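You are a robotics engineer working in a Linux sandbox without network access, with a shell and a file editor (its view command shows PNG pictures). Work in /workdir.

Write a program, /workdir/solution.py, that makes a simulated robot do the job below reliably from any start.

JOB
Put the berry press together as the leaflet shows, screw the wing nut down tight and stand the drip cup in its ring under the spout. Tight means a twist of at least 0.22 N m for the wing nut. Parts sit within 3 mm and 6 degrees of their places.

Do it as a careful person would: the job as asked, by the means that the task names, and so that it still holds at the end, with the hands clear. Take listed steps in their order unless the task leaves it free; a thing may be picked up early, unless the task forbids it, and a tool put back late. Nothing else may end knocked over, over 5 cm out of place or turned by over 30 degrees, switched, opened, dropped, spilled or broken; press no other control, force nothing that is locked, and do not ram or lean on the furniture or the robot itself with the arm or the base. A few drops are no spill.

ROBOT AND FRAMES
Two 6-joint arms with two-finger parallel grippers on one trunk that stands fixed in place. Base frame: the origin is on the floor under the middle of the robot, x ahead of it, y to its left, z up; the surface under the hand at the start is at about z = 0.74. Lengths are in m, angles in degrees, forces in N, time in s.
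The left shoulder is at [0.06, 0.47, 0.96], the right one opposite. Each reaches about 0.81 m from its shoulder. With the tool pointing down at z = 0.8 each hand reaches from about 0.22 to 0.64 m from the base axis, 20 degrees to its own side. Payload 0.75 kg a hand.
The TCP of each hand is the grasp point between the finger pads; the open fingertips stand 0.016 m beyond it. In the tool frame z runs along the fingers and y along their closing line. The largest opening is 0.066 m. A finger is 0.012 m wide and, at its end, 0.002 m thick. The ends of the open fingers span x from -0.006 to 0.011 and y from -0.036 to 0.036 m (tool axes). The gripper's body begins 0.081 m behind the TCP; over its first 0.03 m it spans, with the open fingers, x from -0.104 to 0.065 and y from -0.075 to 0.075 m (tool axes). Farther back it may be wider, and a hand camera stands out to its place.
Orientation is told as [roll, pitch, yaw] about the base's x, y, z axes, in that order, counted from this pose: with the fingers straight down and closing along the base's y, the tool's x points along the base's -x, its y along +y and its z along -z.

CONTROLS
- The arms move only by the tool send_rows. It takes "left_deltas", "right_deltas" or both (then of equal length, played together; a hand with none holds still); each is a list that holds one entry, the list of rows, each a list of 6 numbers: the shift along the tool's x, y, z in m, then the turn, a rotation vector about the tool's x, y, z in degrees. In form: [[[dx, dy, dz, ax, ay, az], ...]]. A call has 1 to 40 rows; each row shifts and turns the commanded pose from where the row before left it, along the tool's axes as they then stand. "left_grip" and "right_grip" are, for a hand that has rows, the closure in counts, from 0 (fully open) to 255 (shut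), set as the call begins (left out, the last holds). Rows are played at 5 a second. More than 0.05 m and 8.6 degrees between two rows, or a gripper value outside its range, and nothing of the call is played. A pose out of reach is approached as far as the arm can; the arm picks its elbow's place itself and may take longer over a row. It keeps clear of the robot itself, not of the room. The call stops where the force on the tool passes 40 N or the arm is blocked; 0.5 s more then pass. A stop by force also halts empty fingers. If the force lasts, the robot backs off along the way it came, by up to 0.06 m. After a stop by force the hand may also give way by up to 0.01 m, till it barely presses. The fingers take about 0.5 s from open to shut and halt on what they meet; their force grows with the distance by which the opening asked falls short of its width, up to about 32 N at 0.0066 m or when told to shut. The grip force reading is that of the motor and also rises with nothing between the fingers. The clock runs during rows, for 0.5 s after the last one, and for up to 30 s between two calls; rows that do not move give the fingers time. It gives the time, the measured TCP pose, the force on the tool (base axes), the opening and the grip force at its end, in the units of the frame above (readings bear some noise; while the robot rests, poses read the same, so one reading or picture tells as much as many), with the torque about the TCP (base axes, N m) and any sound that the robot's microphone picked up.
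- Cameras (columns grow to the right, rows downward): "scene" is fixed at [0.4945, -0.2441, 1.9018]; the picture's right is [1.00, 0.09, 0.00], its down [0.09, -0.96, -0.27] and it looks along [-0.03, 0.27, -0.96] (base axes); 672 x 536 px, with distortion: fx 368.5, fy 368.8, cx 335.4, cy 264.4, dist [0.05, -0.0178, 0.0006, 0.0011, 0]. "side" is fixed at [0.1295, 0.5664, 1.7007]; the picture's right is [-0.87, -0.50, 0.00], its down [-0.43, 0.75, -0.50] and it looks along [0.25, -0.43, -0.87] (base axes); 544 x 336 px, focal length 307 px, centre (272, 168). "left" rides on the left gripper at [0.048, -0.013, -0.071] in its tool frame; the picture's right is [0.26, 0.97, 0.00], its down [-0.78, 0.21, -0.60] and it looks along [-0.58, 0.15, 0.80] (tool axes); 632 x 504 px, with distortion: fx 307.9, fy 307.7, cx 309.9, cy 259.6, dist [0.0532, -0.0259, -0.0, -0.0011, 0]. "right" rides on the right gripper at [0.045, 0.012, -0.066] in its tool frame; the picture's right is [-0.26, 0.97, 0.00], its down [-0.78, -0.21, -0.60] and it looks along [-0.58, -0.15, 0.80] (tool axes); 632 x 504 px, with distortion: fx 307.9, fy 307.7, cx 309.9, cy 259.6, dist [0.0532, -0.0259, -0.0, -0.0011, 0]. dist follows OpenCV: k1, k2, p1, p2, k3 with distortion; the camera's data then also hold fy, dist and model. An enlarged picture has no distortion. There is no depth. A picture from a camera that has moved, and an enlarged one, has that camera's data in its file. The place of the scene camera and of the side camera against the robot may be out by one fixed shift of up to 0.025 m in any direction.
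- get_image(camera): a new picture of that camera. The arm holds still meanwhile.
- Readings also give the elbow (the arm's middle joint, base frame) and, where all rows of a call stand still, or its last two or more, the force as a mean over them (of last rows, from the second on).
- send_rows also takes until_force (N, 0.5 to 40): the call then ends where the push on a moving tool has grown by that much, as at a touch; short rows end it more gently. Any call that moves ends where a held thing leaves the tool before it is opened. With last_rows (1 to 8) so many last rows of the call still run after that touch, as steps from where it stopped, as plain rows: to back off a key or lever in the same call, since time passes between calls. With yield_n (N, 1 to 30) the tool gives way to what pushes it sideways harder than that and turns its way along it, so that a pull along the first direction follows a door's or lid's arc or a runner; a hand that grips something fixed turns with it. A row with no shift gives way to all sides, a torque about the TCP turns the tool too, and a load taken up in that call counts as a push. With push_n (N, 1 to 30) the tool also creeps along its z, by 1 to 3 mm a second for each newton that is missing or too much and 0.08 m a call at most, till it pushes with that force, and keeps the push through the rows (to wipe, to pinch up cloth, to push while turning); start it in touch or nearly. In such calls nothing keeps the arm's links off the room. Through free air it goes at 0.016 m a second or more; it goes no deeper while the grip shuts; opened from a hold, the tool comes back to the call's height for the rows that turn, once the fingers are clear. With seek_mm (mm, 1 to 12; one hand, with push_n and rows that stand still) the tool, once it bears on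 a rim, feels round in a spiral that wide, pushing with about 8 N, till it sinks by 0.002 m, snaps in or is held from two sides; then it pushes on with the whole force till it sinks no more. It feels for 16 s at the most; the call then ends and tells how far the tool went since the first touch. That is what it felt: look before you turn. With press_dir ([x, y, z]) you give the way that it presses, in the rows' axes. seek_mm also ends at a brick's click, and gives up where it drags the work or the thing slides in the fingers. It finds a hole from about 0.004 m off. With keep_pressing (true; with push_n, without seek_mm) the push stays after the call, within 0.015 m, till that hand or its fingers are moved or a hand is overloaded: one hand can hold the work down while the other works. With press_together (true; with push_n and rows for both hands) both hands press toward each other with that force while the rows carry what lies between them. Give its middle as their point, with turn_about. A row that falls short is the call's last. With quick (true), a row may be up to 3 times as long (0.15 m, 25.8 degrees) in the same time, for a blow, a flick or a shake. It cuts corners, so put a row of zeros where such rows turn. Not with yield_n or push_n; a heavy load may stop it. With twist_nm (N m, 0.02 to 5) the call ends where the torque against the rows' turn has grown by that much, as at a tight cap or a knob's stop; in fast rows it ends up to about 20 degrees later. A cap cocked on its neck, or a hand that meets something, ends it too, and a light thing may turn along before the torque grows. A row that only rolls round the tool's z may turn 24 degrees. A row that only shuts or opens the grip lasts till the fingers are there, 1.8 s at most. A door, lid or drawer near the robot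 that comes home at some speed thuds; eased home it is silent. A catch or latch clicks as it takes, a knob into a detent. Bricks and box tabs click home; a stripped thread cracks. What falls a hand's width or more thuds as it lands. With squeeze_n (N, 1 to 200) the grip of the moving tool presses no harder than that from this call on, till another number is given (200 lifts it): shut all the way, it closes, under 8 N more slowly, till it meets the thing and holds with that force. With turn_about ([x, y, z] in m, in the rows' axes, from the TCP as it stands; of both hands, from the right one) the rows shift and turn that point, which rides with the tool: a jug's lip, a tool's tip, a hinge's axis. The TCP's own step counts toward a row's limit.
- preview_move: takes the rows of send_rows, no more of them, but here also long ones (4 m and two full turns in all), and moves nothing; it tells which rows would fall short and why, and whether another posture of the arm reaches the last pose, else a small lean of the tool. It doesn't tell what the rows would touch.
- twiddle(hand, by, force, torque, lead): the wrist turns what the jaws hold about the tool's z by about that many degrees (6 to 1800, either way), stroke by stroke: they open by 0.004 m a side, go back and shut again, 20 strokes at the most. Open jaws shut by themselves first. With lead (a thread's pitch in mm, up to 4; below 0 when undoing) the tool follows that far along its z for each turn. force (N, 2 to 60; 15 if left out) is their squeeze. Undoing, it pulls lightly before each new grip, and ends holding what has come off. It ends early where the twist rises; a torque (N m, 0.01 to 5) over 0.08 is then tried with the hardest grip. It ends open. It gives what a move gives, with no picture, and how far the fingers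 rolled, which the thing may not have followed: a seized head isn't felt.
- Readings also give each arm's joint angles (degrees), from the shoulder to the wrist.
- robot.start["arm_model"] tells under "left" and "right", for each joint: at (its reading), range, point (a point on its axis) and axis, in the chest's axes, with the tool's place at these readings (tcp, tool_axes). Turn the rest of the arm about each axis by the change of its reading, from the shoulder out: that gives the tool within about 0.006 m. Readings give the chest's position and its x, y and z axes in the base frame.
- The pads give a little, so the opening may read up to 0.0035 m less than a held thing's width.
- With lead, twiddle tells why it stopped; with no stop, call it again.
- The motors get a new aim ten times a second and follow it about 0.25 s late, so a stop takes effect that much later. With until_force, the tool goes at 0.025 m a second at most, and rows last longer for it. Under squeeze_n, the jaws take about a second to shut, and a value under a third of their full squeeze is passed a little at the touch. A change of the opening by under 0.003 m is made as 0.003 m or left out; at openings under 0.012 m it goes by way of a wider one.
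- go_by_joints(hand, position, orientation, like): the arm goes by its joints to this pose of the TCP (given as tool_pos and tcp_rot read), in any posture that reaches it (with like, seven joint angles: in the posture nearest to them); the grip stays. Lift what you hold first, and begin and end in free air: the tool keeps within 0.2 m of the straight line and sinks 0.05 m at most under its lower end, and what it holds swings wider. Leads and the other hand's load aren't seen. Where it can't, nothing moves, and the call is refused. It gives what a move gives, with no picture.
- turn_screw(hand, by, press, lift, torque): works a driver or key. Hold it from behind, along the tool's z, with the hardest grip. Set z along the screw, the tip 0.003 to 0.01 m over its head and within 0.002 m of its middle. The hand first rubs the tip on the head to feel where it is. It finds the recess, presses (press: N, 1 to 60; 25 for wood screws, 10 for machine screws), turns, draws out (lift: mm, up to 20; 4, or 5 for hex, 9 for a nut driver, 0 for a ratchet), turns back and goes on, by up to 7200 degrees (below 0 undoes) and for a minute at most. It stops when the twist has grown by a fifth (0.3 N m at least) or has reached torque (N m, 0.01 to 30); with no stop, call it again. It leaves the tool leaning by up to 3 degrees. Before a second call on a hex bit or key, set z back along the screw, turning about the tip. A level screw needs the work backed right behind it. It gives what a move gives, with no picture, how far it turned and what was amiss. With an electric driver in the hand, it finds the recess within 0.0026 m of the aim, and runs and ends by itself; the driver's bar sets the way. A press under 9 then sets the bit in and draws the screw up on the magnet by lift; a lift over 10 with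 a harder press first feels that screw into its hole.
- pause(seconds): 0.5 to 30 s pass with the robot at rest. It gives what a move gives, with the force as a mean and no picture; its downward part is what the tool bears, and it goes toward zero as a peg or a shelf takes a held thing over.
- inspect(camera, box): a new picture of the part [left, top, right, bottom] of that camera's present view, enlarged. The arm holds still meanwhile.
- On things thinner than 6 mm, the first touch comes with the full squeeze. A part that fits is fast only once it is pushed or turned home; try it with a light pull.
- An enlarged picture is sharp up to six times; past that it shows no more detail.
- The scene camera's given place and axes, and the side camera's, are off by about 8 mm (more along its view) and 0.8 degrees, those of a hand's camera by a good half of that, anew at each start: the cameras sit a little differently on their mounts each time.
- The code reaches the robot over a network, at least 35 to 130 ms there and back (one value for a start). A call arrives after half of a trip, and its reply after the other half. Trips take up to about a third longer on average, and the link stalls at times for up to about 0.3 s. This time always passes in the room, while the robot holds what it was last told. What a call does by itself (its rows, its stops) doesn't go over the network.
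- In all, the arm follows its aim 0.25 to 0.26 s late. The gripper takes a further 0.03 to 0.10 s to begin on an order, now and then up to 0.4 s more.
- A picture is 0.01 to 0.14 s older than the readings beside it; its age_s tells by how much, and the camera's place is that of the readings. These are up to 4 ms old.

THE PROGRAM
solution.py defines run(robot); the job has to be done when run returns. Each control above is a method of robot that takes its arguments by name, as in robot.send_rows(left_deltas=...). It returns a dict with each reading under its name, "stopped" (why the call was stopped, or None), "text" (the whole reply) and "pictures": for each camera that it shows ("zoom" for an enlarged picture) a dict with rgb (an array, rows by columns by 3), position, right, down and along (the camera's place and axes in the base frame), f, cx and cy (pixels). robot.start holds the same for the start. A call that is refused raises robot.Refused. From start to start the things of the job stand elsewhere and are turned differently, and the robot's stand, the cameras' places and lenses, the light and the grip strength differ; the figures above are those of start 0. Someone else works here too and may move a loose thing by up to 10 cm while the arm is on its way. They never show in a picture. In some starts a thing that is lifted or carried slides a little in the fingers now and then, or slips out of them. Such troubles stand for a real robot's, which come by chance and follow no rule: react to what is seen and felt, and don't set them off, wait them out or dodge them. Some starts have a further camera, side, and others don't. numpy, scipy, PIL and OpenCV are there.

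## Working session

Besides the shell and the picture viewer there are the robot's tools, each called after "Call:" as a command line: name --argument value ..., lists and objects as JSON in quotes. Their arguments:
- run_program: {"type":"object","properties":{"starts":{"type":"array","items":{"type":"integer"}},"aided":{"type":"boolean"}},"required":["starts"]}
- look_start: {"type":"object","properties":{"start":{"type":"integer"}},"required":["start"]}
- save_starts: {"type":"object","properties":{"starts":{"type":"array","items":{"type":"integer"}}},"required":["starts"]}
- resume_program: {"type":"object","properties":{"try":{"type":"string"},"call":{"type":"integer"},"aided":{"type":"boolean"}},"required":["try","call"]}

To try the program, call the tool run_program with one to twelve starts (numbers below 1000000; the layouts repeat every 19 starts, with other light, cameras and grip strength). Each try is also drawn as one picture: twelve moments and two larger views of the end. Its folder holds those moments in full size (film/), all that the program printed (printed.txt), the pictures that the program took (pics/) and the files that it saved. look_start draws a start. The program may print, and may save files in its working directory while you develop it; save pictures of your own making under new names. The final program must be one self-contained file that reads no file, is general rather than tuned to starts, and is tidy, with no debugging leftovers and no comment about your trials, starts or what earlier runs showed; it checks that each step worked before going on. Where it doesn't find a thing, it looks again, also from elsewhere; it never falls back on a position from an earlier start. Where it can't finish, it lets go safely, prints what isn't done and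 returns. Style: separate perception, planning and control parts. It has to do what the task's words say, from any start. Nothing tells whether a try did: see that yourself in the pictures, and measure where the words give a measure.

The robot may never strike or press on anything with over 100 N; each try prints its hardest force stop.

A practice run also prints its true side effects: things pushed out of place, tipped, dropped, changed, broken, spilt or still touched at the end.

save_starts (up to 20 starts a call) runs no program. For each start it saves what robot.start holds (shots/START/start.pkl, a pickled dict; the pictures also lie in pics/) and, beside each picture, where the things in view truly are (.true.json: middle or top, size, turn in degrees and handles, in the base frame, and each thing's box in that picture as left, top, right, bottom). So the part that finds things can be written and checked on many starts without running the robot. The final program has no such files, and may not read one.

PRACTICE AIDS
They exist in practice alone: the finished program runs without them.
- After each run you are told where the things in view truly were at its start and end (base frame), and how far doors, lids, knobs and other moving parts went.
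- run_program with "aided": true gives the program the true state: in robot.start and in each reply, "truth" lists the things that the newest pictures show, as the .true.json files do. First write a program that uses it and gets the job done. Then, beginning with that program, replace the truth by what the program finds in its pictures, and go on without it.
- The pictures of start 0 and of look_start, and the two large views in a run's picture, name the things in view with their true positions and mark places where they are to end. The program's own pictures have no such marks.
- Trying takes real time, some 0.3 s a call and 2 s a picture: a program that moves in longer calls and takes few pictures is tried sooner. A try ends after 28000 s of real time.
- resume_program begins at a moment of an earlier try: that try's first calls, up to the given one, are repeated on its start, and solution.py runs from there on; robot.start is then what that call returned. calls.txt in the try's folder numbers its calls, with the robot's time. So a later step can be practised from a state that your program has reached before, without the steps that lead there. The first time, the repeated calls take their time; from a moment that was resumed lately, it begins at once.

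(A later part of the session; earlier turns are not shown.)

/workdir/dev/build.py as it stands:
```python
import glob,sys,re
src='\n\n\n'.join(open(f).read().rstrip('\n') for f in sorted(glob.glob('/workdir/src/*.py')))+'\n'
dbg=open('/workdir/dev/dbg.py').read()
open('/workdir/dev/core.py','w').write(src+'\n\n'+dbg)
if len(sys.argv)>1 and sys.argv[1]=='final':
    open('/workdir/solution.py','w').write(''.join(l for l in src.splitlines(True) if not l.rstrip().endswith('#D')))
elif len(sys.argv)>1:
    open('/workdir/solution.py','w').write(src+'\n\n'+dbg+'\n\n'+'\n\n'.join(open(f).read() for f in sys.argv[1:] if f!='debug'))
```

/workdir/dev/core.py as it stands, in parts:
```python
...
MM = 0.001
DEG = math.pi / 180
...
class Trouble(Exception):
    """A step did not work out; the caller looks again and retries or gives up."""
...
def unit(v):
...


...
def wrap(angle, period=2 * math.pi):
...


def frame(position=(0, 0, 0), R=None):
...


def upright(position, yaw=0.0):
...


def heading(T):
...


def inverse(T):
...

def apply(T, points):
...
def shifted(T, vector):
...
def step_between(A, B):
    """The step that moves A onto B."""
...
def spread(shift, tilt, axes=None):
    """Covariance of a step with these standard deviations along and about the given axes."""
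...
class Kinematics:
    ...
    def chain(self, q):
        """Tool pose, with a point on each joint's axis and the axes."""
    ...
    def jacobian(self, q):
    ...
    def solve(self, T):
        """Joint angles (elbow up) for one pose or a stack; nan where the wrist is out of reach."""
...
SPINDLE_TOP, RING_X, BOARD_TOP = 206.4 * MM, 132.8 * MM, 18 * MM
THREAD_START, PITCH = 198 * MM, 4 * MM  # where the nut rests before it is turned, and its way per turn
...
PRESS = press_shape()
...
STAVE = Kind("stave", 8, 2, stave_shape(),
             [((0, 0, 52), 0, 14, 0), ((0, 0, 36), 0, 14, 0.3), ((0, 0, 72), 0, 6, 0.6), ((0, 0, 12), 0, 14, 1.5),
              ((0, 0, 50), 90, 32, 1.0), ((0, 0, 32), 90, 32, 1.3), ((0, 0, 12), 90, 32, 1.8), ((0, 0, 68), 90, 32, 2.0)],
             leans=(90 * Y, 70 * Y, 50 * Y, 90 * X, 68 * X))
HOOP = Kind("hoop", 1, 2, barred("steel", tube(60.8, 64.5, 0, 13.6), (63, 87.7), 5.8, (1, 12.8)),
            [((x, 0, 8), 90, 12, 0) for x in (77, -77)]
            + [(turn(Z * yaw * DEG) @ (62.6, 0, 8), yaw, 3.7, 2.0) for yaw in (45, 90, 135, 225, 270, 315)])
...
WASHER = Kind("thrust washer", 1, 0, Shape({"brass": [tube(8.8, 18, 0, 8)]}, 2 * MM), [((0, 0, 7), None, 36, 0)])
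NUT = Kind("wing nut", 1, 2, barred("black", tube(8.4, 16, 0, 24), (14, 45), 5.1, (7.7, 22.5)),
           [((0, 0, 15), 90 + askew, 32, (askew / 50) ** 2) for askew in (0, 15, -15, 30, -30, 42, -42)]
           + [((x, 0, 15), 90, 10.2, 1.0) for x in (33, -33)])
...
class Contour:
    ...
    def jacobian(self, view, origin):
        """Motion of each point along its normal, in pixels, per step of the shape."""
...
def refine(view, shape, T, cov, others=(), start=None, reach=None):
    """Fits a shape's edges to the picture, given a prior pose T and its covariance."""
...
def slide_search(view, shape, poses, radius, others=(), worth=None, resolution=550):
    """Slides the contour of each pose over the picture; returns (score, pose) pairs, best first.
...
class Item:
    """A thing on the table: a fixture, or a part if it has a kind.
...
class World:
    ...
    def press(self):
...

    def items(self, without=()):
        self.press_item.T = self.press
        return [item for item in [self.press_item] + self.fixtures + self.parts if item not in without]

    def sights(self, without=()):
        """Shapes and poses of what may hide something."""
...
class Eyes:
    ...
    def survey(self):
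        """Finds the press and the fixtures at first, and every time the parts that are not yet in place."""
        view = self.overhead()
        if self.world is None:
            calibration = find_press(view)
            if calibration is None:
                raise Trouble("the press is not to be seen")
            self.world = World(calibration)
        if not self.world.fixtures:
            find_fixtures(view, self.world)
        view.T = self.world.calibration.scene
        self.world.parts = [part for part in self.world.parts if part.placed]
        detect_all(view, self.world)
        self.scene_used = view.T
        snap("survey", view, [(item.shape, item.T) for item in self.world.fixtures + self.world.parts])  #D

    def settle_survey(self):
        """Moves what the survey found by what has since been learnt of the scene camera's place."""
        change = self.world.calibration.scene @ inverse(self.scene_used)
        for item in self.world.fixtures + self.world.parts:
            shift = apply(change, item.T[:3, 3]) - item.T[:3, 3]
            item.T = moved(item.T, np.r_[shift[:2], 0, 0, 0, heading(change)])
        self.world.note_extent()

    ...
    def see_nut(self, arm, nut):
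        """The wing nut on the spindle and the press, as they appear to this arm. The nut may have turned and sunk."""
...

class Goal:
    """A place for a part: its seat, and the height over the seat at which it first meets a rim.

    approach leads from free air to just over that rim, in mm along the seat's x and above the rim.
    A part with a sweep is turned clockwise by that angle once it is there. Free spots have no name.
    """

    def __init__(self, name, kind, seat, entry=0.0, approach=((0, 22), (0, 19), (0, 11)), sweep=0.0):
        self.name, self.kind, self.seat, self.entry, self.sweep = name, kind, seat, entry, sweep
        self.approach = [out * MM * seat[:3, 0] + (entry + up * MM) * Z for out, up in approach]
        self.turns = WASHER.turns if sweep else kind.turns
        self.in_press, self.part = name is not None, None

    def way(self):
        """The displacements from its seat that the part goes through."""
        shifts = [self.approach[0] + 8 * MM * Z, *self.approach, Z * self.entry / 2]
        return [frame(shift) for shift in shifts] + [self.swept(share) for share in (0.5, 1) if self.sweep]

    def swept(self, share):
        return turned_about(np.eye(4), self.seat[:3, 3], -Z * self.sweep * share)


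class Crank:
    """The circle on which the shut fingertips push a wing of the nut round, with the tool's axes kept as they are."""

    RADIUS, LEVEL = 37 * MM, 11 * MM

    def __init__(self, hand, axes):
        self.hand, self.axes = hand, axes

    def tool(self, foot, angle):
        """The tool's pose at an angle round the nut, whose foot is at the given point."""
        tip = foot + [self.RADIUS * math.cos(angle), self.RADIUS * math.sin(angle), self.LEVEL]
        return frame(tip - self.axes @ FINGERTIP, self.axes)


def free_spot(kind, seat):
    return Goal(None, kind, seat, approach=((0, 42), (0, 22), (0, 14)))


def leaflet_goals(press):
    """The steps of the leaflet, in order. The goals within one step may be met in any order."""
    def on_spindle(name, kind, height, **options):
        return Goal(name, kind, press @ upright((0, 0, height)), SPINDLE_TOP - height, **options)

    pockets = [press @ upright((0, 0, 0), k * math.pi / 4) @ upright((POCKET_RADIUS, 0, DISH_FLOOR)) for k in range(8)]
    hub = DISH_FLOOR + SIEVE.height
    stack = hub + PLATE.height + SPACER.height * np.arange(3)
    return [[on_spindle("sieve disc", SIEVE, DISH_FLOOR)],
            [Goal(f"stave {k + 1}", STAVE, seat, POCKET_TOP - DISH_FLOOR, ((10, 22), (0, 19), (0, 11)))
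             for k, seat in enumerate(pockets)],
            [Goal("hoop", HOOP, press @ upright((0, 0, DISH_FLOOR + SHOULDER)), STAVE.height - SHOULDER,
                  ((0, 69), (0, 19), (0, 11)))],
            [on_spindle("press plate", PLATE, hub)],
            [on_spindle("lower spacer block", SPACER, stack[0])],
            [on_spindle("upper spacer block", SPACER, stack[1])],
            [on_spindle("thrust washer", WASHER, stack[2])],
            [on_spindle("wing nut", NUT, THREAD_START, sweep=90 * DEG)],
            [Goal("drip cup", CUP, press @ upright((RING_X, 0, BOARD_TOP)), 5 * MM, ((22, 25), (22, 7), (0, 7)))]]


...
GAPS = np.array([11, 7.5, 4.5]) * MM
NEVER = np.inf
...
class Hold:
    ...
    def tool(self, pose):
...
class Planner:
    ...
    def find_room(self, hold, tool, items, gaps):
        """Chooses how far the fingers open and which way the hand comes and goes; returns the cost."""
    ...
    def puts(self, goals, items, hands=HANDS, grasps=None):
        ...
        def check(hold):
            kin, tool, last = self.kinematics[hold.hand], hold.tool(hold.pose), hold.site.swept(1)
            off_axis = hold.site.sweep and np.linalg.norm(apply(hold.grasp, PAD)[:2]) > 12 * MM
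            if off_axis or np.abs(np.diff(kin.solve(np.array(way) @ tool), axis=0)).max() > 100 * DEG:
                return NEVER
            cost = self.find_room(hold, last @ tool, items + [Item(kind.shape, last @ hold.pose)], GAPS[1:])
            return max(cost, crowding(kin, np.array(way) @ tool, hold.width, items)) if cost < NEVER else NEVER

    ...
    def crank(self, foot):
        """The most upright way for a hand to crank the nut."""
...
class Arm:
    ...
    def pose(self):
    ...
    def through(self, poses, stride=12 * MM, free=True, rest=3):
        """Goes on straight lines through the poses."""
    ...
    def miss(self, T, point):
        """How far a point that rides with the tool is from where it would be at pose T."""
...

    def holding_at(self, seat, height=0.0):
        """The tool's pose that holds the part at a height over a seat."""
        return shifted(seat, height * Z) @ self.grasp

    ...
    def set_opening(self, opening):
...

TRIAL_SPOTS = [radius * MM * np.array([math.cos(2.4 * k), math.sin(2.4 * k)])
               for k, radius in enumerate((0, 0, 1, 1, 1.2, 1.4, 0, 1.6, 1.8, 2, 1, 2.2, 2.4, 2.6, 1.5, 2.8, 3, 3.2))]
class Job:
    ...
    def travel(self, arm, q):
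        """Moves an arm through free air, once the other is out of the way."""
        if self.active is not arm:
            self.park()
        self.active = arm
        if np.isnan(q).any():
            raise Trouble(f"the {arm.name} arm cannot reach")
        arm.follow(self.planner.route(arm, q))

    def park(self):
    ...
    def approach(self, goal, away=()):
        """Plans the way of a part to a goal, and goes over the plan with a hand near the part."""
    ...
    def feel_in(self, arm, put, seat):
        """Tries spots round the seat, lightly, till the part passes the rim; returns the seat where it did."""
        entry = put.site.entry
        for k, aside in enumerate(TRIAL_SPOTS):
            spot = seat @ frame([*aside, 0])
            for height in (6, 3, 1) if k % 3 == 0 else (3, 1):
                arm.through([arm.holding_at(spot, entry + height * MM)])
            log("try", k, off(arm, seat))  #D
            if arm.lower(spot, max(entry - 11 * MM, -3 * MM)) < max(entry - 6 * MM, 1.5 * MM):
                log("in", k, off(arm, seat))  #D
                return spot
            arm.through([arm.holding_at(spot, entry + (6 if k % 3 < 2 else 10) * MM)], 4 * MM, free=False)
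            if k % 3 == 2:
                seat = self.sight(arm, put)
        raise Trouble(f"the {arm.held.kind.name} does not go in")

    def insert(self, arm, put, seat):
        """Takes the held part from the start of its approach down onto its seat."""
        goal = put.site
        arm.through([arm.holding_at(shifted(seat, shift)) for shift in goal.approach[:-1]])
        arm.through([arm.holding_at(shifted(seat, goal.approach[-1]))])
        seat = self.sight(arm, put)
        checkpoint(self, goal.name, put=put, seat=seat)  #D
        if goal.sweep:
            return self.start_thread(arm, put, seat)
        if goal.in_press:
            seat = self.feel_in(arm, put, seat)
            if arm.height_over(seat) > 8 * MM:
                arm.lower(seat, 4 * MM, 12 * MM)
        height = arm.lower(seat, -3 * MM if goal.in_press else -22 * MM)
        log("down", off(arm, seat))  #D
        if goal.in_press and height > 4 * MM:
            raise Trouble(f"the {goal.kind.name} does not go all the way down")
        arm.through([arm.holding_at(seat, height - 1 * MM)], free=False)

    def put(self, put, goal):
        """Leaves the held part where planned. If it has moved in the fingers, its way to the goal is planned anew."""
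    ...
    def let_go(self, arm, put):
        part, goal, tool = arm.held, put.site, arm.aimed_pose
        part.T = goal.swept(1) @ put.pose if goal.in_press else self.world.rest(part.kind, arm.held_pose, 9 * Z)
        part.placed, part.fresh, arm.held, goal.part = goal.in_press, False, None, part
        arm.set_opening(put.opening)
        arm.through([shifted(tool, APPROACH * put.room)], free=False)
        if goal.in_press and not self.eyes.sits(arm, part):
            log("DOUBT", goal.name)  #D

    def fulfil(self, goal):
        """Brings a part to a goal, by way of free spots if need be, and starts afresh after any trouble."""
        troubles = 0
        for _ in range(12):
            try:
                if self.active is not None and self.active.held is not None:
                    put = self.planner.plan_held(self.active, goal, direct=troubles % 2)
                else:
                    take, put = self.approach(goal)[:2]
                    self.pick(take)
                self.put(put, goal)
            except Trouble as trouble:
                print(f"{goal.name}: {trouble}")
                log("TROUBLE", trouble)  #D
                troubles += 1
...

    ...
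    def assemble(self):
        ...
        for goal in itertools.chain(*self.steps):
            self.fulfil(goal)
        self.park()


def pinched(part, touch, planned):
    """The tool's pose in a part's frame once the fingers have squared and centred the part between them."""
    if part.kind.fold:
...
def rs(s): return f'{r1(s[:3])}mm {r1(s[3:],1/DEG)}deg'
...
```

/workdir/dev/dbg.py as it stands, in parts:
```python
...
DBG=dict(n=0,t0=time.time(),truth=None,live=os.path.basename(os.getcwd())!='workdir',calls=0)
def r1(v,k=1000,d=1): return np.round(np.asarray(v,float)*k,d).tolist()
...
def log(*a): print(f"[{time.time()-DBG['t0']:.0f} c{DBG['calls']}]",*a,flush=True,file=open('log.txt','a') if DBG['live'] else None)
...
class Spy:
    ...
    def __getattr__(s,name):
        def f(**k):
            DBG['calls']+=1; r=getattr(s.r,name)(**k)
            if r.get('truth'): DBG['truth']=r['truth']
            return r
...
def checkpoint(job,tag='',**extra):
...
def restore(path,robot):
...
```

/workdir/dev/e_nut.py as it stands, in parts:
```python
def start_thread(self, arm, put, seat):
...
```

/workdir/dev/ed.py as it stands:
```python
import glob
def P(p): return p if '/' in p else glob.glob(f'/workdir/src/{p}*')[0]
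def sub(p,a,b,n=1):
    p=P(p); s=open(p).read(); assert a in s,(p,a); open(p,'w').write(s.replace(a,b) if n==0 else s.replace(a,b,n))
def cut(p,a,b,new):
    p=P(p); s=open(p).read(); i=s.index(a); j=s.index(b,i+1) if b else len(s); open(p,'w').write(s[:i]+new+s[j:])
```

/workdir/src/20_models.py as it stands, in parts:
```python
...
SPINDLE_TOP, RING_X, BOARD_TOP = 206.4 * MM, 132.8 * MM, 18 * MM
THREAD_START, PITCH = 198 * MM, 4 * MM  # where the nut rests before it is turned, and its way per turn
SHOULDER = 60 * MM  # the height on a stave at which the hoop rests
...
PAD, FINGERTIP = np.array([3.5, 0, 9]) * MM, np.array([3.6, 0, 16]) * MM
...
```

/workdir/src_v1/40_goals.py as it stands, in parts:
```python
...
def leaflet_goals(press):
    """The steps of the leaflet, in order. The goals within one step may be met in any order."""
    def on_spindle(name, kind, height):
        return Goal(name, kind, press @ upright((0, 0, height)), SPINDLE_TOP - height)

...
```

View /tmp/v.jpg

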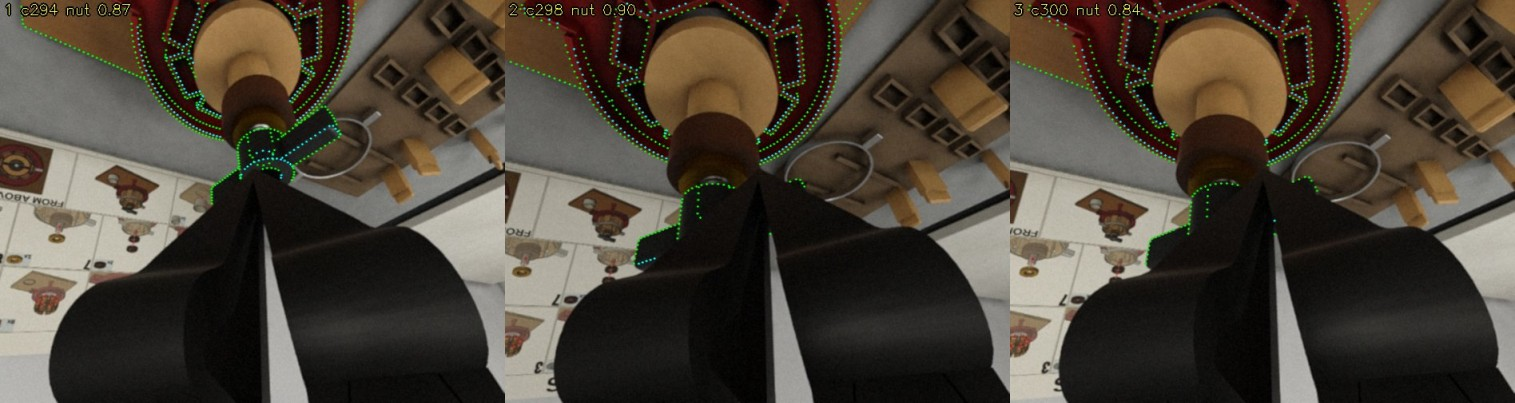

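```bash
cd /workdir; sed -i 's/THREAD_START, PITCH = 198 \* MM, 4 \* MM/THREAD_START, PITCH = 198 * MM, 2 * MM/' src/20_models.py
cat > dev/e_crank.py <<'EOF'
def run(robot):
    DBG['keep']=True
    job,ex=restore('/workdir/runs/025_start9/ck0300_cranked.pkl',Spy(robot))
    nut=job.steps[-2][0].part; crank,a,foot=ex['crank'],ex['a'],ex['foot']; arm=job.arms[crank.hand]
    for k in range(3):
        n=36
        arm.through([crank.tool(foot-Z*PITCH*(i+1)/36,a-(i+1)*10*DEG) for i in range(n)],10*MM,free=False)
        log('miss',r1(arm.miss(arm.aimed_pose,FINGERTIP)),r1(arm.force,1))
        T=job.eyes.see_nut(arm,nut); foot=T[:3,3].copy(); log('tip-wing',wrap(a-heading(T),math.pi)/DEG)
    checkpoint(job,'cranked',crank=crank,a=a,foot=foot)
    try:
      for i in range(120):
        a-=8*DEG
        arm.through([crank.tool(foot-Z*min(2*MM,PITCH*i/45),a)],free=False)
        t=np.array([math.sin(a),-math.cos(a),0]); r=np.array([math.cos(a),math.sin(a),0]); B=np.array([t,r,Z])
        m=B@arm.miss(arm.aimed_pose,FINGERTIP)
        log(i,round(wrap(a)/DEG),'miss',r1(m),'F',r1(B@arm.force,1),'dq',r1(arm.q-arm.aimed_q,1/DEG,2),'tau',r1(arm.kin.jacobian(arm.q).T@np.r_[arm.force,DBG['r']['right_wrist_torque']],1,2),DBG['r'].get('sound') or DBG['r'].get('sounds') or '')
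        if m[0]<-8*MM: job.eyes.see_nut(arm,nut)
        if m[0]<-40*MM: break
    except Trouble as e: log(e)
    log(DBG['r']['text'])
EOF
sed -i "s/if r.get('truth'): DBG\['truth'\]=r\['truth'\]/if r.get('truth'): DBG['truth']=r['truth']\n            if name=='send_rows': DBG['r']=r/" dev/dbg.py
python3 dev/build.py dev/e_crank.py && python3 -c "import solution"
```

```text
(no output)
```

Call:
resume_program --try "025_start9" --call 300 --aided true

```text
start 9: the program ran to its end; ended at 724 s after 70 calls; force stops 0; side effects: bp nut is still touched; picture: runs/026_start9/film.png
truly, at the start (base frame, m): sieve disc middle [0.38, -0.346, 0.759], turned 119.0 degrees; basket stave middle [0.283, -0.006, 0.779], turned -168.0 degrees; basket stave middle [0.292, 0.201, 0.787], turned 88.0 degrees; basket stave middle [0.512, 0.31, 0.787], turned 101.0 degrees; basket stave middle [0.292, 0.109, 0.787], turned 102.0 degrees; basket stave middle [0.352, 0.163, 0.787], turned -90.0 degrees; basket stave middle [0.45, 0.273, 0.787], turned -149.0 degrees; basket stave middle [0.389, 0.379, 0.779], turned 169.0 degrees; basket stave middle [0.317, 0.405, 0.779], turned -3.0 degrees; steel hoop middle [0.521, 0.142, 0.761], turned 175.0 degrees; press plate middle [0.501, -0.607, 0.77], turned -13.0 degrees; spacer block middle [0.622, -0.216, 0.745], turned 62.0 degrees; spacer block middle [0.592, -0.36, 0.753], turned 96.0 degrees; thrust washer middle [0.458, -0.51, 0.76], turned -90.0 degrees; drip cup middle [0.305, -0.611, 0.757], turned 165.0 degrees; wing nut middle [0.497, -0.319, 0.76], turned 92.0 degrees
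truly, at the end (base frame, m): sieve disc middle [0.438, -0.064, 0.825], turned -38.0 degrees; basket stave middle [0.283, -0.006, 0.779], turned -168.0 degrees; basket stave middle [0.292, 0.201, 0.787], turned 88.0 degrees; basket stave middle [0.512, 0.31, 0.787], turned 101.0 degrees; basket stave middle [0.292, 0.109, 0.787], turned 102.0 degrees; basket stave middle [0.352, 0.163, 0.787], turned -90.0 degrees; basket stave middle [0.45, 0.273, 0.787], turned -149.0 degrees; basket stave middle [0.389, 0.379, 0.779], turned 169.0 degrees; basket stave middle [0.317, 0.405, 0.779], turned -3.0 degrees; steel hoop middle [0.521, 0.142, 0.761], turned 175.0 degrees; press plate middle [0.438, -0.064, 0.866], turned -115.0 degrees; spacer block middle [0.438, -0.064, 0.912], turned 98.0 degrees; spacer block middle [0.438, -0.063, 0.901], turned 124.0 degrees; thrust washer middle [0.437, -0.064, 0.922], turned -50.0 degrees; drip cup middle [0.305, -0.611, 0.757], turned 165.0 degrees; wing nut middle [0.437, -0.064, 0.938], turned 125.0 degrees
```

```bash
cd /workdir; grep -vE 'creep|press 0' runs/026_start9/log.txt | sed -e "s/{'name.*'yaw'/yaw/" -e 's/^\[[0-9]* /[/' | cut -c1-200
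```

```text
[c301] miss [1.1, -3.5, -2.2] [-5.2, -7.1, -0.7]
[c302] nut 0.81 0.29 [-0.5, 0.3, 191.8]mm [1.1, 0.7, 60.3]deg -30.0 [0.28, 0.12, 0.22] yaw: 149.0, 'tilt': 0, 'foot_top_z': [0.932, 0.956]}
[c302] tip-wing 14.351613372164097
[c303] miss [1.7, -5.0, -1.2] [-6.4, -8.7, -2.2]
[c304] nut 0.86 0.27 [-0.1, -0.9, 190.7]mm [-0.3, 0.8, 60.9]deg -29.4 [0.28, 0.13, 0.23] yaw: 150.0, 'tilt': 0, 'foot_top_z': [0.93, 0.954]}
[c304] tip-wing 13.724489644353383
[c305] miss [1.5, -1.9, -3.2] [-6.6, -8.8, -1.0]
[c306] nut 0.91 0.27 [-0.1, -0.6, 188.5]mm [-0.2, 0.5, 58.8]deg -31.6 [0.24, 0.11, 0.18] yaw: 148.0, 'tilt': 0, 'foot_top_z': [0.928, 0.952]}
[c306] tip-wing 15.90399202395689
[c307] 0 156 miss [-2.6, -1.8, -3.0] F [-12.0, 3.5, -1.8] dq [-0.05, 0.08, 0.37, -0.66, 0.03, 0.78] tau [-0.13, 0.9, 3.74, 0.06, 2.3, 0.01] 
[c308] 1 148 miss [-1.4, -0.3, -2.6] F [-12.1, 2.2, -2.0] dq [0.15, 0.17, 0.14, -0.63, 0.18, 0.74] tau [0.09, 1.05, 3.76, 0.1, 2.33, 0.03] 
[c309] 2 140 miss [-1.6, -0.8, -2.3] F [-11.9, 0.4, -2.7] dq [0.07, 0.08, 0.21, -0.47, 0.18, 0.55] tau [0.13, 1.39, 3.82, 0.14, 2.24, -0.0] 
[c310] 3 132 miss [-2.1, -1.1, -2.8] F [-12.3, -2.5, -0.7] dq [0.13, -0.08, 0.6, -0.65, -0.13, 0.78] tau [-0.57, 0.3, 3.21, -0.09, 2.21, 0.05] 
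[c311] 4 124 miss [-1.4, -1.0, -2.9] F [-12.7, -4.0, -2.4] dq [0.15, 0.04, 0.42, -0.64, -0.09, 0.49] tau [-0.37, 1.22, 3.95, 0.03, 2.45, 0.04] 
[c312] 5 116 miss [-1.1, -1.6, -2.5] F [-11.9, -5.4, -1.7] dq [0.14, -0.0, 0.41, -0.74, -0.06, 0.22] tau [-0.2, 0.9, 3.65, -0.1, 2.41, -0.03] 
[c313] 6 108 miss [-1.0, -1.4, -2.3] F [-10.8, -6.1, -2.9] dq [0.18, -0.01, 0.4, -0.74, -0.05, 0.23] tau [0.13, 1.52, 3.82, 0.02, 2.31, -0.04] 
[c314] 7 100 miss [-1.4, -0.2, -1.7] F [-10.1, -7.8, -1.9] dq [0.28, 0.18, -0.08, -0.63, 0.44, 0.51] tau [0.1, 0.98, 3.51, -0.03, 2.33, -0.06] 
[c315] 8 92 miss [-2.8, -0.0, -1.2] F [-6.1, -5.7, 0.0] dq [0.29, -0.02, 0.16, -0.26, 0.36, 0.22] tau [0.23, 0.27, 2.15, 0.06, 1.77, 0.02] 
[c316] 9 84 miss [-2.7, 0.0, -1.7] F [-7.7, -10.3, -1.8] dq [0.32, -0.15, 0.54, -0.33, -0.2, 0.39] tau [0.08, 0.95, 3.47, -0.03, 2.36, -0.03] 
[c317] 10 76 miss [-3.9, 0.6, -1.5] F [-7.4, -12.9, -3.3] dq [0.47, -0.05, 0.33, -0.3, -0.01, 0.3] tau [0.19, 1.82, 4.41, 0.01, 2.81, -0.04] 
[c318] 11 68 miss [-4.7, 0.3, -1.3] F [-5.0, -11.7, -1.7] dq [0.51, -0.18, 0.52, -0.2, -0.19, 0.29] tau [0.32, 0.93, 3.37, 0.05, 2.36, -0.04] 
[c319] 12 60 miss [-6.6, -0.1, -1.5] F [-4.1, -13.4, -2.0] dq [0.68, -0.16, 0.52, -0.16, -0.12, 0.42] tau [0.54, 1.07, 3.7, 0.14, 2.56, -0.01] 
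[c320] 13 52 miss [-8.4, -0.3, -1.4] F [-2.6, -13.0, -2.8] dq [0.84, 0.18, -0.16, -0.07, 0.5, 0.4] tau [0.79, 1.53, 3.78, 0.16, 2.47, -0.05] 
[c321] nut 0.69 0.59 [-0.2, 0.2, 187.8]mm [0.4, -0.0, 134.1]deg 43.6 [0.14, 0.12, 0.11] yaw: 43.0, 'tilt': 0, 'foot_top_z': [0.927, 0.951]}
[c322] 14 44 miss [-9.9, -1.2, -1.2] F [-1.7, -12.7, -1.0] dq [0.99, 0.21, -0.24, -0.06, 0.53, 0.35] tau [1.22, 0.53, 3.06, 0.35, 2.31, 0.02] 
[c323] nut 0.75 0.59 [-0.3, 0.1, 187.7]mm [0.4, 0.6, 124.1]deg 33.7 [0.13, 0.1, 0.1] yaw: 33.0, 'tilt': 0, 'foot_top_z': [0.927, 0.951]}
[c324] 15 36 miss [-9.9, -1.7, -1.3] F [-4.2, 7.4, 8.6] dq [0.95, 0.22, -0.2, 0.09, 0.25, 0.17] tau [1.66, -4.8, -4.68, 0.46, -1.83, 0.0] 
[c325] nut 0.62 0.64 [-0.2, -0.0, 187.7]mm [-0.1, 0.1, 110.3]deg 20.0 [0.13, 0.1, 0.11] yaw: 22.0, 'tilt': 0, 'foot_top_z': [0.927, 0.951]}
[c326] 16 28 miss [-9.4, -2.8, -1.2] F [-6.5, 10.4, -0.2] dq [0.99, 0.25, -0.26, -0.08, 0.28, 0.66] tau [1.82, -0.15, -2.78, 0.53, -2.39, 0.0] 
[c327] nut 0.56 0.64 [-0.1, 0.0, 187.6]mm [-0.3, -0.4, 98.5]deg 8.2 [0.13, 0.11, 0.11] yaw: 9.0, 'tilt': 0, 'foot_top_z': [0.927, 0.951]}
[c328] 17 20 miss [-9.2, -3.7, -0.9] F [-7.4, 13.0, 1.9] dq [1.0, 0.39, -0.58, -0.1, 0.55, 0.69] tau [0.71, -1.04, -3.87, 0.17, -2.74, 0.01] 
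[c329] nut 0.65 0.68 [-0.0, -0.2, 187.7]mm [-0.2, 0.1, 88.6]deg -1.8 [0.12, 0.11, 0.12] yaw: -1.0, 'tilt': 0, 'foot_top_z': [0.927, 0.951]}
[c330] 18 12 miss [-8.1, -5.4, -0.7] F [-9.4, 12.4, 1.9] dq [1.0, 0.13, -0.15, -0.11, 0.25, 0.7] tau [0.73, -1.02, -4.04, 0.21, -2.84, 0.03] 
[c331] nut 0.69 0.73 [-0.3, 0.0, 187.1]mm [-0.2, 0.2, 76.7]deg -13.5 [0.16, 0.15, 0.16] yaw: -13.0, 'tilt': 0, 'foot_top_z': [0.927, 0.951]}
[c332] 19 4 miss [-4.1, -2.4, -0.4] F [-10.5, 10.7, 0.7] dq [0.44, 0.42, -0.7, 0.08, 0.61, 0.39] tau [0.78, -0.42, -3.6, 0.32, -2.76, 0.03] 
[c333] 20 -4 miss [-4.8, -4.3, -0.2] F [-12.3, 9.5, 1.9] dq [0.69, 0.19, -0.3, -0.17, 0.2, 0.58] tau [0.78, -1.01, -4.13, 0.24, -2.86, 0.02] 
[c334] 21 -12 miss [-2.4, -2.4, -1.6] F [-13.9, 8.3, 1.4] dq [0.37, 0.38, -0.41, -0.12, 0.31, 0.64] tau [0.79, -0.74, -4.13, 0.25, -2.92, -0.02] 
[c335] 22 -20 miss [-2.0, -3.9, -1.4] F [-12.9, 5.2, 1.4] dq [0.48, 0.18, -0.07, -0.14, 0.07, 0.68] tau [0.81, -0.79, -3.73, 0.22, -2.57, -0.02] 
[c336] 23 -28 miss [-0.3, -0.7, -1.6] F [-12.1, 6.0, 0.3] dq [0.11, 0.34, -0.34, -0.1, 0.37, 0.51] tau [-0.83, -0.19, -3.29, -0.17, -2.45, 0.06] 
[c337] 24 -36 miss [-1.1, -1.8, -1.1] F [-15.5, 2.8, 1.0] dq [0.29, 0.29, -0.3, -0.25, 0.16, 0.69] tau [0.35, -0.53, -4.11, 0.1, -2.88, -0.01] 
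[c338] 25 -44 miss [-0.9, -2.6, -0.7] F [-15.2, -0.6, 0.3] dq [0.38, 0.28, -0.35, -0.3, 0.22, 0.82] tau [1.0, -0.07, -3.67, 0.27, -2.63, -0.03] 
[c339] 26 -52 miss [-0.4, -2.7, -0.3] F [-13.1, -2.0, 0.8] dq [0.37, 0.16, -0.2, -0.3, 0.09, 0.84] tau [0.62, -0.36, -3.46, 0.23, -2.35, 0.04] 
[c340] 27 -60 miss [0.2, -1.8, -0.5] F [-13.8, -2.7, 1.1] dq [0.28, 0.08, -0.05, -0.28, 0.02, 0.76] tau [-0.08, -0.56, -3.87, 0.03, -2.58, 0.03] 
[c341] 28 -68 miss [-0.0, -0.5, -0.3] F [-12.6, -4.7, 0.5] dq [0.1, 0.03, 0.02, -0.17, -0.08, 0.75] tau [0.06, -0.2, -3.51, 0.12, -2.39, 0.05] 
[c342] 29 -76 miss [-0.6, -0.6, -0.5] F [-11.5, -5.5, 0.6] dq [0.13, 0.22, -0.25, -0.32, 0.1, 0.87] tau [-0.27, -0.19, -3.35, 0.02, -2.22, 0.05] 
[c343] 30 -84 miss [-0.7, 0.7, -0.8] F [-10.7, -7.2, 0.6] dq [-0.04, 0.06, 0.06, -0.22, -0.15, 0.58] tau [-0.28, -0.21, -3.42, 0.02, -2.24, 0.07] 
[c344] 31 -92 miss [-0.7, 1.3, -0.8] F [-9.8, -8.3, 0.2] dq [-0.07, -0.05, 0.25, -0.25, -0.22, 0.39] tau [-0.48, -0.0, -3.3, -0.1, -2.21, 0.04] 
[c345] 32 -100 miss [-1.3, 2.8, -1.4] F [-8.2, -9.1, -0.9] dq [-0.18, -0.2, 0.58, -0.37, -0.39, 0.46] tau [-0.47, 0.56, -2.79, -0.1, -2.03, -0.0] 
[c346] 33 -108 miss [-2.8, 3.3, -1.3] F [-6.9, -9.6, 0.6] dq [-0.3, -0.21, 0.59, -0.45, -0.38, 0.41] tau [-0.7, -0.19, -3.2, -0.16, -2.03, 0.01] 
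[c347] 34 -116 miss [-3.4, 3.4, -1.3] F [-4.4, -10.5, 0.2] dq [-0.3, -0.28, 0.69, -0.58, -0.39, 0.49] tau [-0.18, -0.04, -3.03, -0.02, -1.99, 0.01] 
[c348] 35 -124 miss [-4.9, 3.3, -0.7] F [-2.9, -11.2, -0.8] dq [-0.42, -0.35, 0.66, -0.56, -0.27, 0.47] tau [-0.21, 0.45, -2.75, -0.05, -1.98, -0.01] 
[c349] 36 -132 miss [-6.4, 2.5, -0.5] F [-1.1, -11.8, 0.5] dq [-0.57, -0.32, 0.56, -0.5, -0.17, 0.29] tau [-0.17, -0.18, -3.27, -0.02, -2.09, 0.01] 
[c350] 37 -140 miss [-7.9, 1.6, -0.5] F [-0.7, -7.6, -0.7] dq [-0.72, -0.35, 0.62, -0.42, -0.18, 0.11] tau [-0.72, 0.36, -1.74, -0.1, -1.29, 0.1] 
[c351] 38 -148 miss [-6.6, 0.1, -0.3] F [-3.7, 9.0, -0.5] dq [-0.48, -0.28, 0.5, -0.68, -0.2, 0.29] tau [-0.77, 0.34, 2.81, -0.16, 1.84, 0.03] 
[c352] 39 -156 miss [-7.7, -0.5, -0.4] F [-5.3, 8.3, -1.3] dq [-0.61, -0.4, 0.69, -0.61, -0.24, 0.41] tau [-0.93, 0.52, 2.9, -0.36, 1.7, -0.04] 
[c353] 40 -164 miss [-7.4, -1.5, -0.8] F [-5.3, 8.1, -0.5] dq [-0.7, -0.44, 0.85, -0.28, -0.45, 0.05] tau [-0.24, 0.15, 2.64, 0.03, 1.67, 0.03] 
[c354] 41 -172 miss [-7.5, -2.3, -0.5] F [-8.2, 7.1, -1.0] dq [-0.64, -0.41, 0.7, -0.48, -0.11, 0.1] tau [-0.98, 0.41, 3.05, -0.15, 1.88, 0.04] 
[c355] 42 -180 miss [-5.4, -3.1, -0.9] F [-9.0, 6.1, -0.7] dq [-0.43, -0.06, 0.19, -0.65, 0.29, 0.37] tau [-0.81, 0.29, 2.96, -0.11, 1.9, 0.03] 
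[c356] 43 172 miss [-5.5, -4.2, -0.9] F [-12.0, 5.8, -0.5] dq [-0.51, -0.12, 0.28, -0.6, 0.27, 0.24] tau [-1.03, 0.17, 3.48, -0.22, 2.31, 0.02] 
[c357] 44 164 miss [-6.6, -5.0, -1.0] F [-13.8, 4.9, -0.8] dq [-0.6, -0.21, 0.37, -0.56, 0.58, 0.2] tau [-0.91, 0.38, 3.99, -0.14, 2.65, 0.07] 
[c358] 45 156 miss [-7.6, -6.1, -1.7] F [-17.7, 3.7, -0.4] dq [-0.69, -0.36, 0.71, -0.49, 0.59, 0.06] tau [-1.0, 0.17, 4.65, -0.17, 3.21, 0.03] 
[c359] 46 148 miss [-8.4, -7.0, -1.9] F [-21.5, 0.5, 2.1] dq [-0.68, -0.45, 0.79, -0.56, 1.01, 0.06] tau [-1.64, -1.03, 4.67, -0.42, 3.78, -0.02] 
[c360] nut 0.74 0.31 [-0.2, -1.0, 187.0]mm [0.2, 1.2, 53.8]deg -36.5 [0.21, 0.12, 0.17] yaw: 143.0, 'tilt': 0, 'foot_top_z': [0.926, 0.95]}
[c361] 47 140 miss [-9.6, -8.0, -2.3] F [-27.4, -1.1, 3.5] dq [-0.59, -0.53, 0.89, -0.75, 1.53, 0.48] tau [-1.07, -1.73, 5.67, -0.18, 4.85, 0.04] 
[c362] nut 0.75 0.37 [-0.0, -1.1, 186.9]mm [-0.1, 0.9, 49.0]deg -41.3 [0.22, 0.11, 0.15] yaw: 138.0, 'tilt': 0, 'foot_top_z': [0.926, 0.95]}
[c363] 48 132 miss [-10.3, -5.7, -2.9] F [-29.7, -4.8, 3.4] dq [-0.23, -0.54, 0.95, -0.65, 1.88, 0.55] tau [-0.73, -1.51, 6.45, -0.19, 5.5, -0.01] 
[c364] nut 0.74 0.4 [-0.4, -0.4, 186.3]mm [-0.3, 0.1, 44.3]deg -47.2 [0.3, 0.11, 0.19] yaw: 132.0, 'tilt': 0, 'foot_top_z': [0.926, 0.95]}
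[c365] 49 124 miss [-11.1, -1.9, -3.1] F [-30.2, -7.7, 2.7] dq [0.35, -0.6, 1.08, -0.65, 1.82, 0.89] tau [0.17, -1.21, 6.81, 0.13, 5.68, 0.03] 
[c366] nut 0.7 0.43 [-3.5, -1.2, 186.5]mm [-0.6, -0.8, 42.7]deg -49.4 [0.28, 0.11, 0.2] yaw: 129.0, 'tilt': 0, 'foot_top_z': [0.926, 0.95]}
[c367] 50 116 miss [-12.2, 1.7, -2.8] F [-30.1, -12.1, 3.5] dq [0.83, -0.58, 1.01, -0.46, 1.75, 0.85] tau [0.43, -1.78, 6.59, 0.15, 5.74, 0.01] 
[c368] nut 0.7 0.4 [-9.4, -0.0, 184.1]mm [-0.4, -0.8, 38.2]deg -52.0 [0.29, 0.14, 0.2] yaw: 127.0, 'tilt': 0, 'foot_top_z': [0.926, 0.95]}
[c369] 51 108 miss [-15.0, 3.8, -2.1] F [-27.9, -14.1, 3.0] dq [1.23, -0.75, 1.21, -0.28, 1.6, 0.84] tau [1.4, -1.49, 6.41, 0.44, 5.58, -0.0] 
[c370] nut 0.27 0.71 [-1.9, -0.9, 177.2]mm [0.4, -1.5, 60.3]deg -29.9 [0.5, 0.21, 0.33] yaw: 125.0, 'tilt': 0, 'foot_top_z': [0.926, 0.95]}
[c370] the wing nut is not to be seen on the spindle
[c370] time_s: 724.3
left_tool_pos: [0.2382, 0.5897, 1.3006]
left_tcp_rot: [-4.2, -37.3, 36.4]
left_contact_force: [-0.6, -0.2, 0.2]
left_mean force: [0.09, -0.02, 0.07]
left_wrist_torque: [-0.01, 0.02, 0.01]
left_width: 0.0661
left_gripper_force: 0.0
left_joint angles: [-39.7, -33.3, 0.0, 77.3, 6.3, 98.9, -1.8]
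left_elbow: [-0.0279, 0.397, 1.2439]
right_tool_pos: [0.4105, -0.0473, 0.9509]
right_tcp_rot: [-2.5, -17.6, 49.0]
right_contact_force: [-22.0, -22.2, 3.0]
right_mean force: [-22.62, -22.78, 2.97]
right_wrist_torque: [0.06, -0.16, -0.02]
right_width: 0.0
right_gripper_force: 20.5
right_joint angles: [51.5, 28.2, 0.0, 72.3, -3.6, 62.1, 4.0]
right_elbow: [0.1811, -0.3179, 1.1961]
right joints allow a turn about the tool's z of: [170.0, -170.0]
chest position: [-0.0004, -0.0003, 0.96]
chest axes: [[1.0, 0.0, 0.0005], [0.0, 1.0, 0.0004], [-0.0005, -0.0004, 1.0]]
```

```bash
cd /workdir; cat > /tmp/e.py <<'EOF'
import sys; sys.path.insert(0,'dev')
from ed import *
cut('40','class Goal','def free_spot','''class Goal:
    """A place for a part: its seat, and the height over the seat at which it first meets a rim.

    approach leads from free air to just over that rim, in mm along the seat's x and above the rim.
    Free spots, where a part is left only for a while, have no name.
    """

    def __init__(self, name, kind, seat, entry=0.0, approach=((0, 22), (0, 19), (0, 11))):
        self.name, self.kind, self.seat, self.entry = name, kind, seat, entry
        self.approach = [out * MM * seat[:3, 0] + (entry + up * MM) * Z for out, up in approach]
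        self.in_press, self.part = name is not None, None
        self.turns = WASHER.turns if kind is NUT and self.in_press else kind.turns

    def way(self):
        """The displacements from its seat that the part goes through."""
        return [frame(shift) for shift in (self.approach[0] + 8 * MM * Z, *self.approach, Z * self.entry / 2)]


class Crank:
    """The circle on which the shut fingertips push a wing of the nut round, with the tool's axes kept as they are."""

    RADIUS, LEVEL = 36 * MM, 12 * MM

    def __init__(self, hand, axes):
        self.hand, self.axes = hand, axes

    def tip(self, foot, angle):
        """The fingertips' place at an angle round the nut, whose foot is at the given point."""
        return foot + [self.RADIUS * math.cos(angle), self.RADIUS * math.sin(angle), self.LEVEL]

    def tool(self, foot, angle):
        return frame(self.tip(foot, angle) - self.axes @ FINGERTIP, self.axes)


''')
sub('40',', THREAD_START, sweep=90 * DEG)',', THREAD_START)')
sub('40','''    def on_spindle(name, kind, height, **options):
        return Goal(name, kind, press @ upright((0, 0, height)), SPINDLE_TOP - height, **options)''','''    def on_spindle(name, kind, height):
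        return Goal(name, kind, press @ upright((0, 0, height)), SPINDLE_TOP - height)''')
cut('42','            kin, tool, last = self.kinematics[hold.hand], hold.tool(hold.pose), hold.site.swept(1)','            return max(cost, crowding','''            kin, tool = self.kinematics[hold.hand], hold.tool(hold.pose)
            if np.abs(np.diff(kin.solve(np.array(way) @ tool), axis=0)).max() > 60 * DEG:
                return NEVER
            cost = self.find_room(hold, tool, items + [Item(kind.shape, hold.pose)], GAPS[1:])
''')
sub('20','''THREAD_START, PITCH = 198 * MM, 2 * MM  # where the nut rests before it is turned, and its way per turn''',
'''THREAD_START, STACK_TOP, PITCH = 198 * MM, 186 * MM, 2 * MM  # the way of the nut''')
sub('60','''        if goal.sweep:
            return self.start_thread(arm, put, seat)
''','')
sub('60','goal.swept(1) @ put.pose if','put.pose if')
sub('60','< max(entry - 6 * MM, 1.5 * MM):','< entry - min(6 * MM, 0.6 * entry):')
sub('38','''        view.T = self.world.calibration.scene
        self.world.parts = [part for part in self.world.parts if part.placed]
''','''        view.T = self.world.calibration.scene
        self.world.parts = [part for part in self.world.parts if part.placed]
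        if self.scene_used is not None:
            self.follow_press(view)
''')
sub('38','''    def settle_survey''','''    def follow_press(self, view):
        """Finds the press again in an overhead view, as it may have been pushed."""
        T, others = self.world.press, self.world.sights([self.world.press_item])
        poses = [T @ upright((0, 0, 0), yaw * DEG) for yaw in range(-15, 16, 3)]
        cov = spread((10 * MM, 10 * MM, 0.1 * MM), (0.02 * DEG, 0.02 * DEG, 5 * DEG))
        for _, start in slide_search(view, PRESS, poses, 45 * MM, resolution=400)[:1]:
            fit = refine(view, PRESS, T, cov, others, start, reach=10)
            step = step_between(T, fit.T)
            log("follow", round(fit.quality, 2), rs(step))  #D
            if fit.quality > 0.55 and (np.linalg.norm(step[:3]) > 2 * MM or abs(step[5]) > 1 * DEG):
                self.world.move_press(fit.T)

    def settle_survey''')
sub('36','''    def items(self''','''    def move_press(self, T):
        for part in self.parts:
            if part.placed:
                part.T = T @ inverse(self.press) @ part.T
        self.calibration.press = T

    def items(self''')
sub('50','''    def holding_at''','''    def friction(self):
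        """Feels in free air what the joints add to the force reading: its mean, and its swing with the way of moving."""
        start, forces = self.aimed_pose, []
        outward = unit((start[:3, 3] - self.kin.shoulder) * [1, 1, 0])
        for distance in (-12, 3, 9, -5, -11):
            self.through([shifted(start, distance * MM * outward)], free=False)
            forces.append(self.force)
        log("friction", r1(forces, 1))  #D
        return np.mean(forces[1:], axis=0), (np.sum(forces[3:], axis=0) - np.sum(forces[1:3], axis=0)) / 4

    def holding_at''')
sub('60','''    def fulfil(self''','''    def run_down(self, arm, crank, nut):
        """Cranks the nut down its thread till about a turn is left; returns its foot as it appears to this arm."""
        T = self.eyes.see_nut(arm, nut)
        angle = heading(T) + 90 * DEG
        angle += math.pi * (np.dot([math.cos(angle), math.sin(angle), 0], crank.axes[:, 2]) < 0)
        for rise in (40, 22, 0):
            arm.through([crank.tool(T[:3, 3] + rise * MM * Z, angle)], free=rise > 0)
        for _ in range(9):
            turns = min((nut.T[2, 3] - self.world.press[2, 3] - STACK_TOP - 2.2 * MM) / PITCH, 1)
            if turns < 0.1:
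                return T[:3, 3]
            shares = np.linspace(0, turns, math.ceil(36 * turns) + 1)[1:]
            arm.through([crank.tool(T[:3, 3] - share * PITCH * Z, angle - share * 2 * math.pi) for share in shares],
                        10 * MM, free=False)
            angle -= turns * 2 * math.pi
            T = self.eyes.see_nut(arm, nut)
            if abs(wrap(angle - 12 * DEG - heading(T), math.pi)) > 35 * DEG:
                raise Trouble("the wing nut has not followed the fingertips")
        raise Trouble("the wing nut does not go down its thread")

    def draw_tight(self, arm, crank, foot, friction):
        """Pushes the wing on in short steps, each from where the fingertips have got to, till the twist is high enough."""
        bias, swing = friction
        twist, spun, before = 0.0, 0.0, apply(arm.pose, FINGERTIP) - foot
        for _ in range(110):
            lever_arm = apply(arm.pose, FINGERTIP) - foot
            angle, radius = math.atan2(lever_arm[1], lever_arm[0]), np.linalg.norm(lever_arm[:2])
            ahead = np.array([math.sin(angle), -math.cos(angle), 0])
            twist = radius * ((bias - arm.force) @ ahead - abs(swing @ ahead))
            spun, before = spun + (lever_arm - before) @ ahead / crank.RADIUS, lever_arm
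            log("  draw", round(angle / DEG), round(spun / DEG), r1([radius, lever_arm[2]]), "twist", round(twist, 2), r1(arm.force, 1), r1(arm.miss(arm.aimed_pose, FINGERTIP)))  #D
            if twist > FINAL_TWIST:
                return
            if spun > 2.2 * 2 * math.pi or np.linalg.norm(arm.miss(arm.aimed_pose, FINGERTIP)) > 75 * MM:
                break
            stray = crank.tip(foot - Z * PITCH * min(spun / (2 * math.pi), 1), angle) - foot - lever_arm
            stride = 6.5 * MM if twist < 0.15 else (6.5 - 3.5 * abs(unit(swing) @ ahead)) * MM
            arm.through([shifted(arm.aimed_pose, stride * ahead + 0.5 * stray)], free=False)
        raise Trouble("the wing nut does not get tight")

    def tighten(self, nut):
        """Screws the nut down with the shut fingertips behind one of its wings."""
        crank = self.planner.crank(nut.T[:3, 3])
        arm = self.arms[crank.hand]
        over = crank.tool(nut.T[:3, 3] + 40 * MM * Z, math.atan2(*(nut.T[:3, 3] - arm.kin.shoulder)[1::-1]))
        self.travel(arm, arm.kin.solve(over))
        arm.set_opening(0)
        friction = arm.friction()
        try:
            self.draw_tight(arm, crank, self.run_down(arm, crank, nut), friction)
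        finally:
            eased = shifted(arm.pose, 4 * MM * unit(np.cross(Z, arm.pose[:3, 3] - nut.middle)))
            arm.through([eased], free=False)
            arm.through([shifted(eased, 40 * MM * Z), over], free=False)
        self.eyes.see_nut(arm, nut)
        if nut.T[2, 3] - self.world.press[2, 3] > STACK_TOP + 2 * MM:
            raise Trouble("the wing nut is stuck above the washer")

    def fulfil(self''')
sub('60','''        self.park()
        self.eyes.survey()

    def assemble''','''        self.survey()

    def survey(self):
        """Clears the view and looks the table over again."""
        self.park()
        before = self.world.press
        self.eyes.survey()
        for goal in itertools.chain(*self.steps):
            goal.seat = self.world.press @ inverse(before) @ goal.seat

    def assemble''')
sub('60','''            self.fulfil(goal)
        self.park()''','''            self.fulfil(goal)
            if goal.kind is NUT:
                checkpoint(self, "nut on")  #D
                self.tighten(goal.part)
                self.survey()
        self.park()''')
sub('60','''TRIAL_SPOTS =''','''FINAL_TWIST = 0.40  # N m: well over the leaflet's 0.22, and too little to drag the press along

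TRIAL_SPOTS =''')
EOF
python3 /tmp/e.py
cat > dev/e_stack.py <<'EOF'
import traceback
def run(robot):
    DBG['keep']=True
    job=Job(Spy(robot)); prep=job.prepare
    def prepare():
        prep(); job.steps=[s for s in job.steps if s[0].kind not in (STAVE,HOOP)]
    job.prepare=prepare
    global checkpoint
    checkpoint=lambda *a,**k:None
    try: job.assemble()
    except Exception: log(traceback.format_exc()); print('EXC')
EOF
cat > dev/e_full.py <<'EOF'
import traceback
def run(robot):
    DBG['keep']=True
    try: Job(Spy(robot)).assemble()
    except Exception: log(traceback.format_exc()); print('EXC')
    import resource; log('cpu',time.process_time(),'MB',resource.getrusage(0).ru_maxrss/1024)
EOF
python3 dev/build.py dev/e_full.py && python3 -c "import solution"
```

```text
(no output)
```

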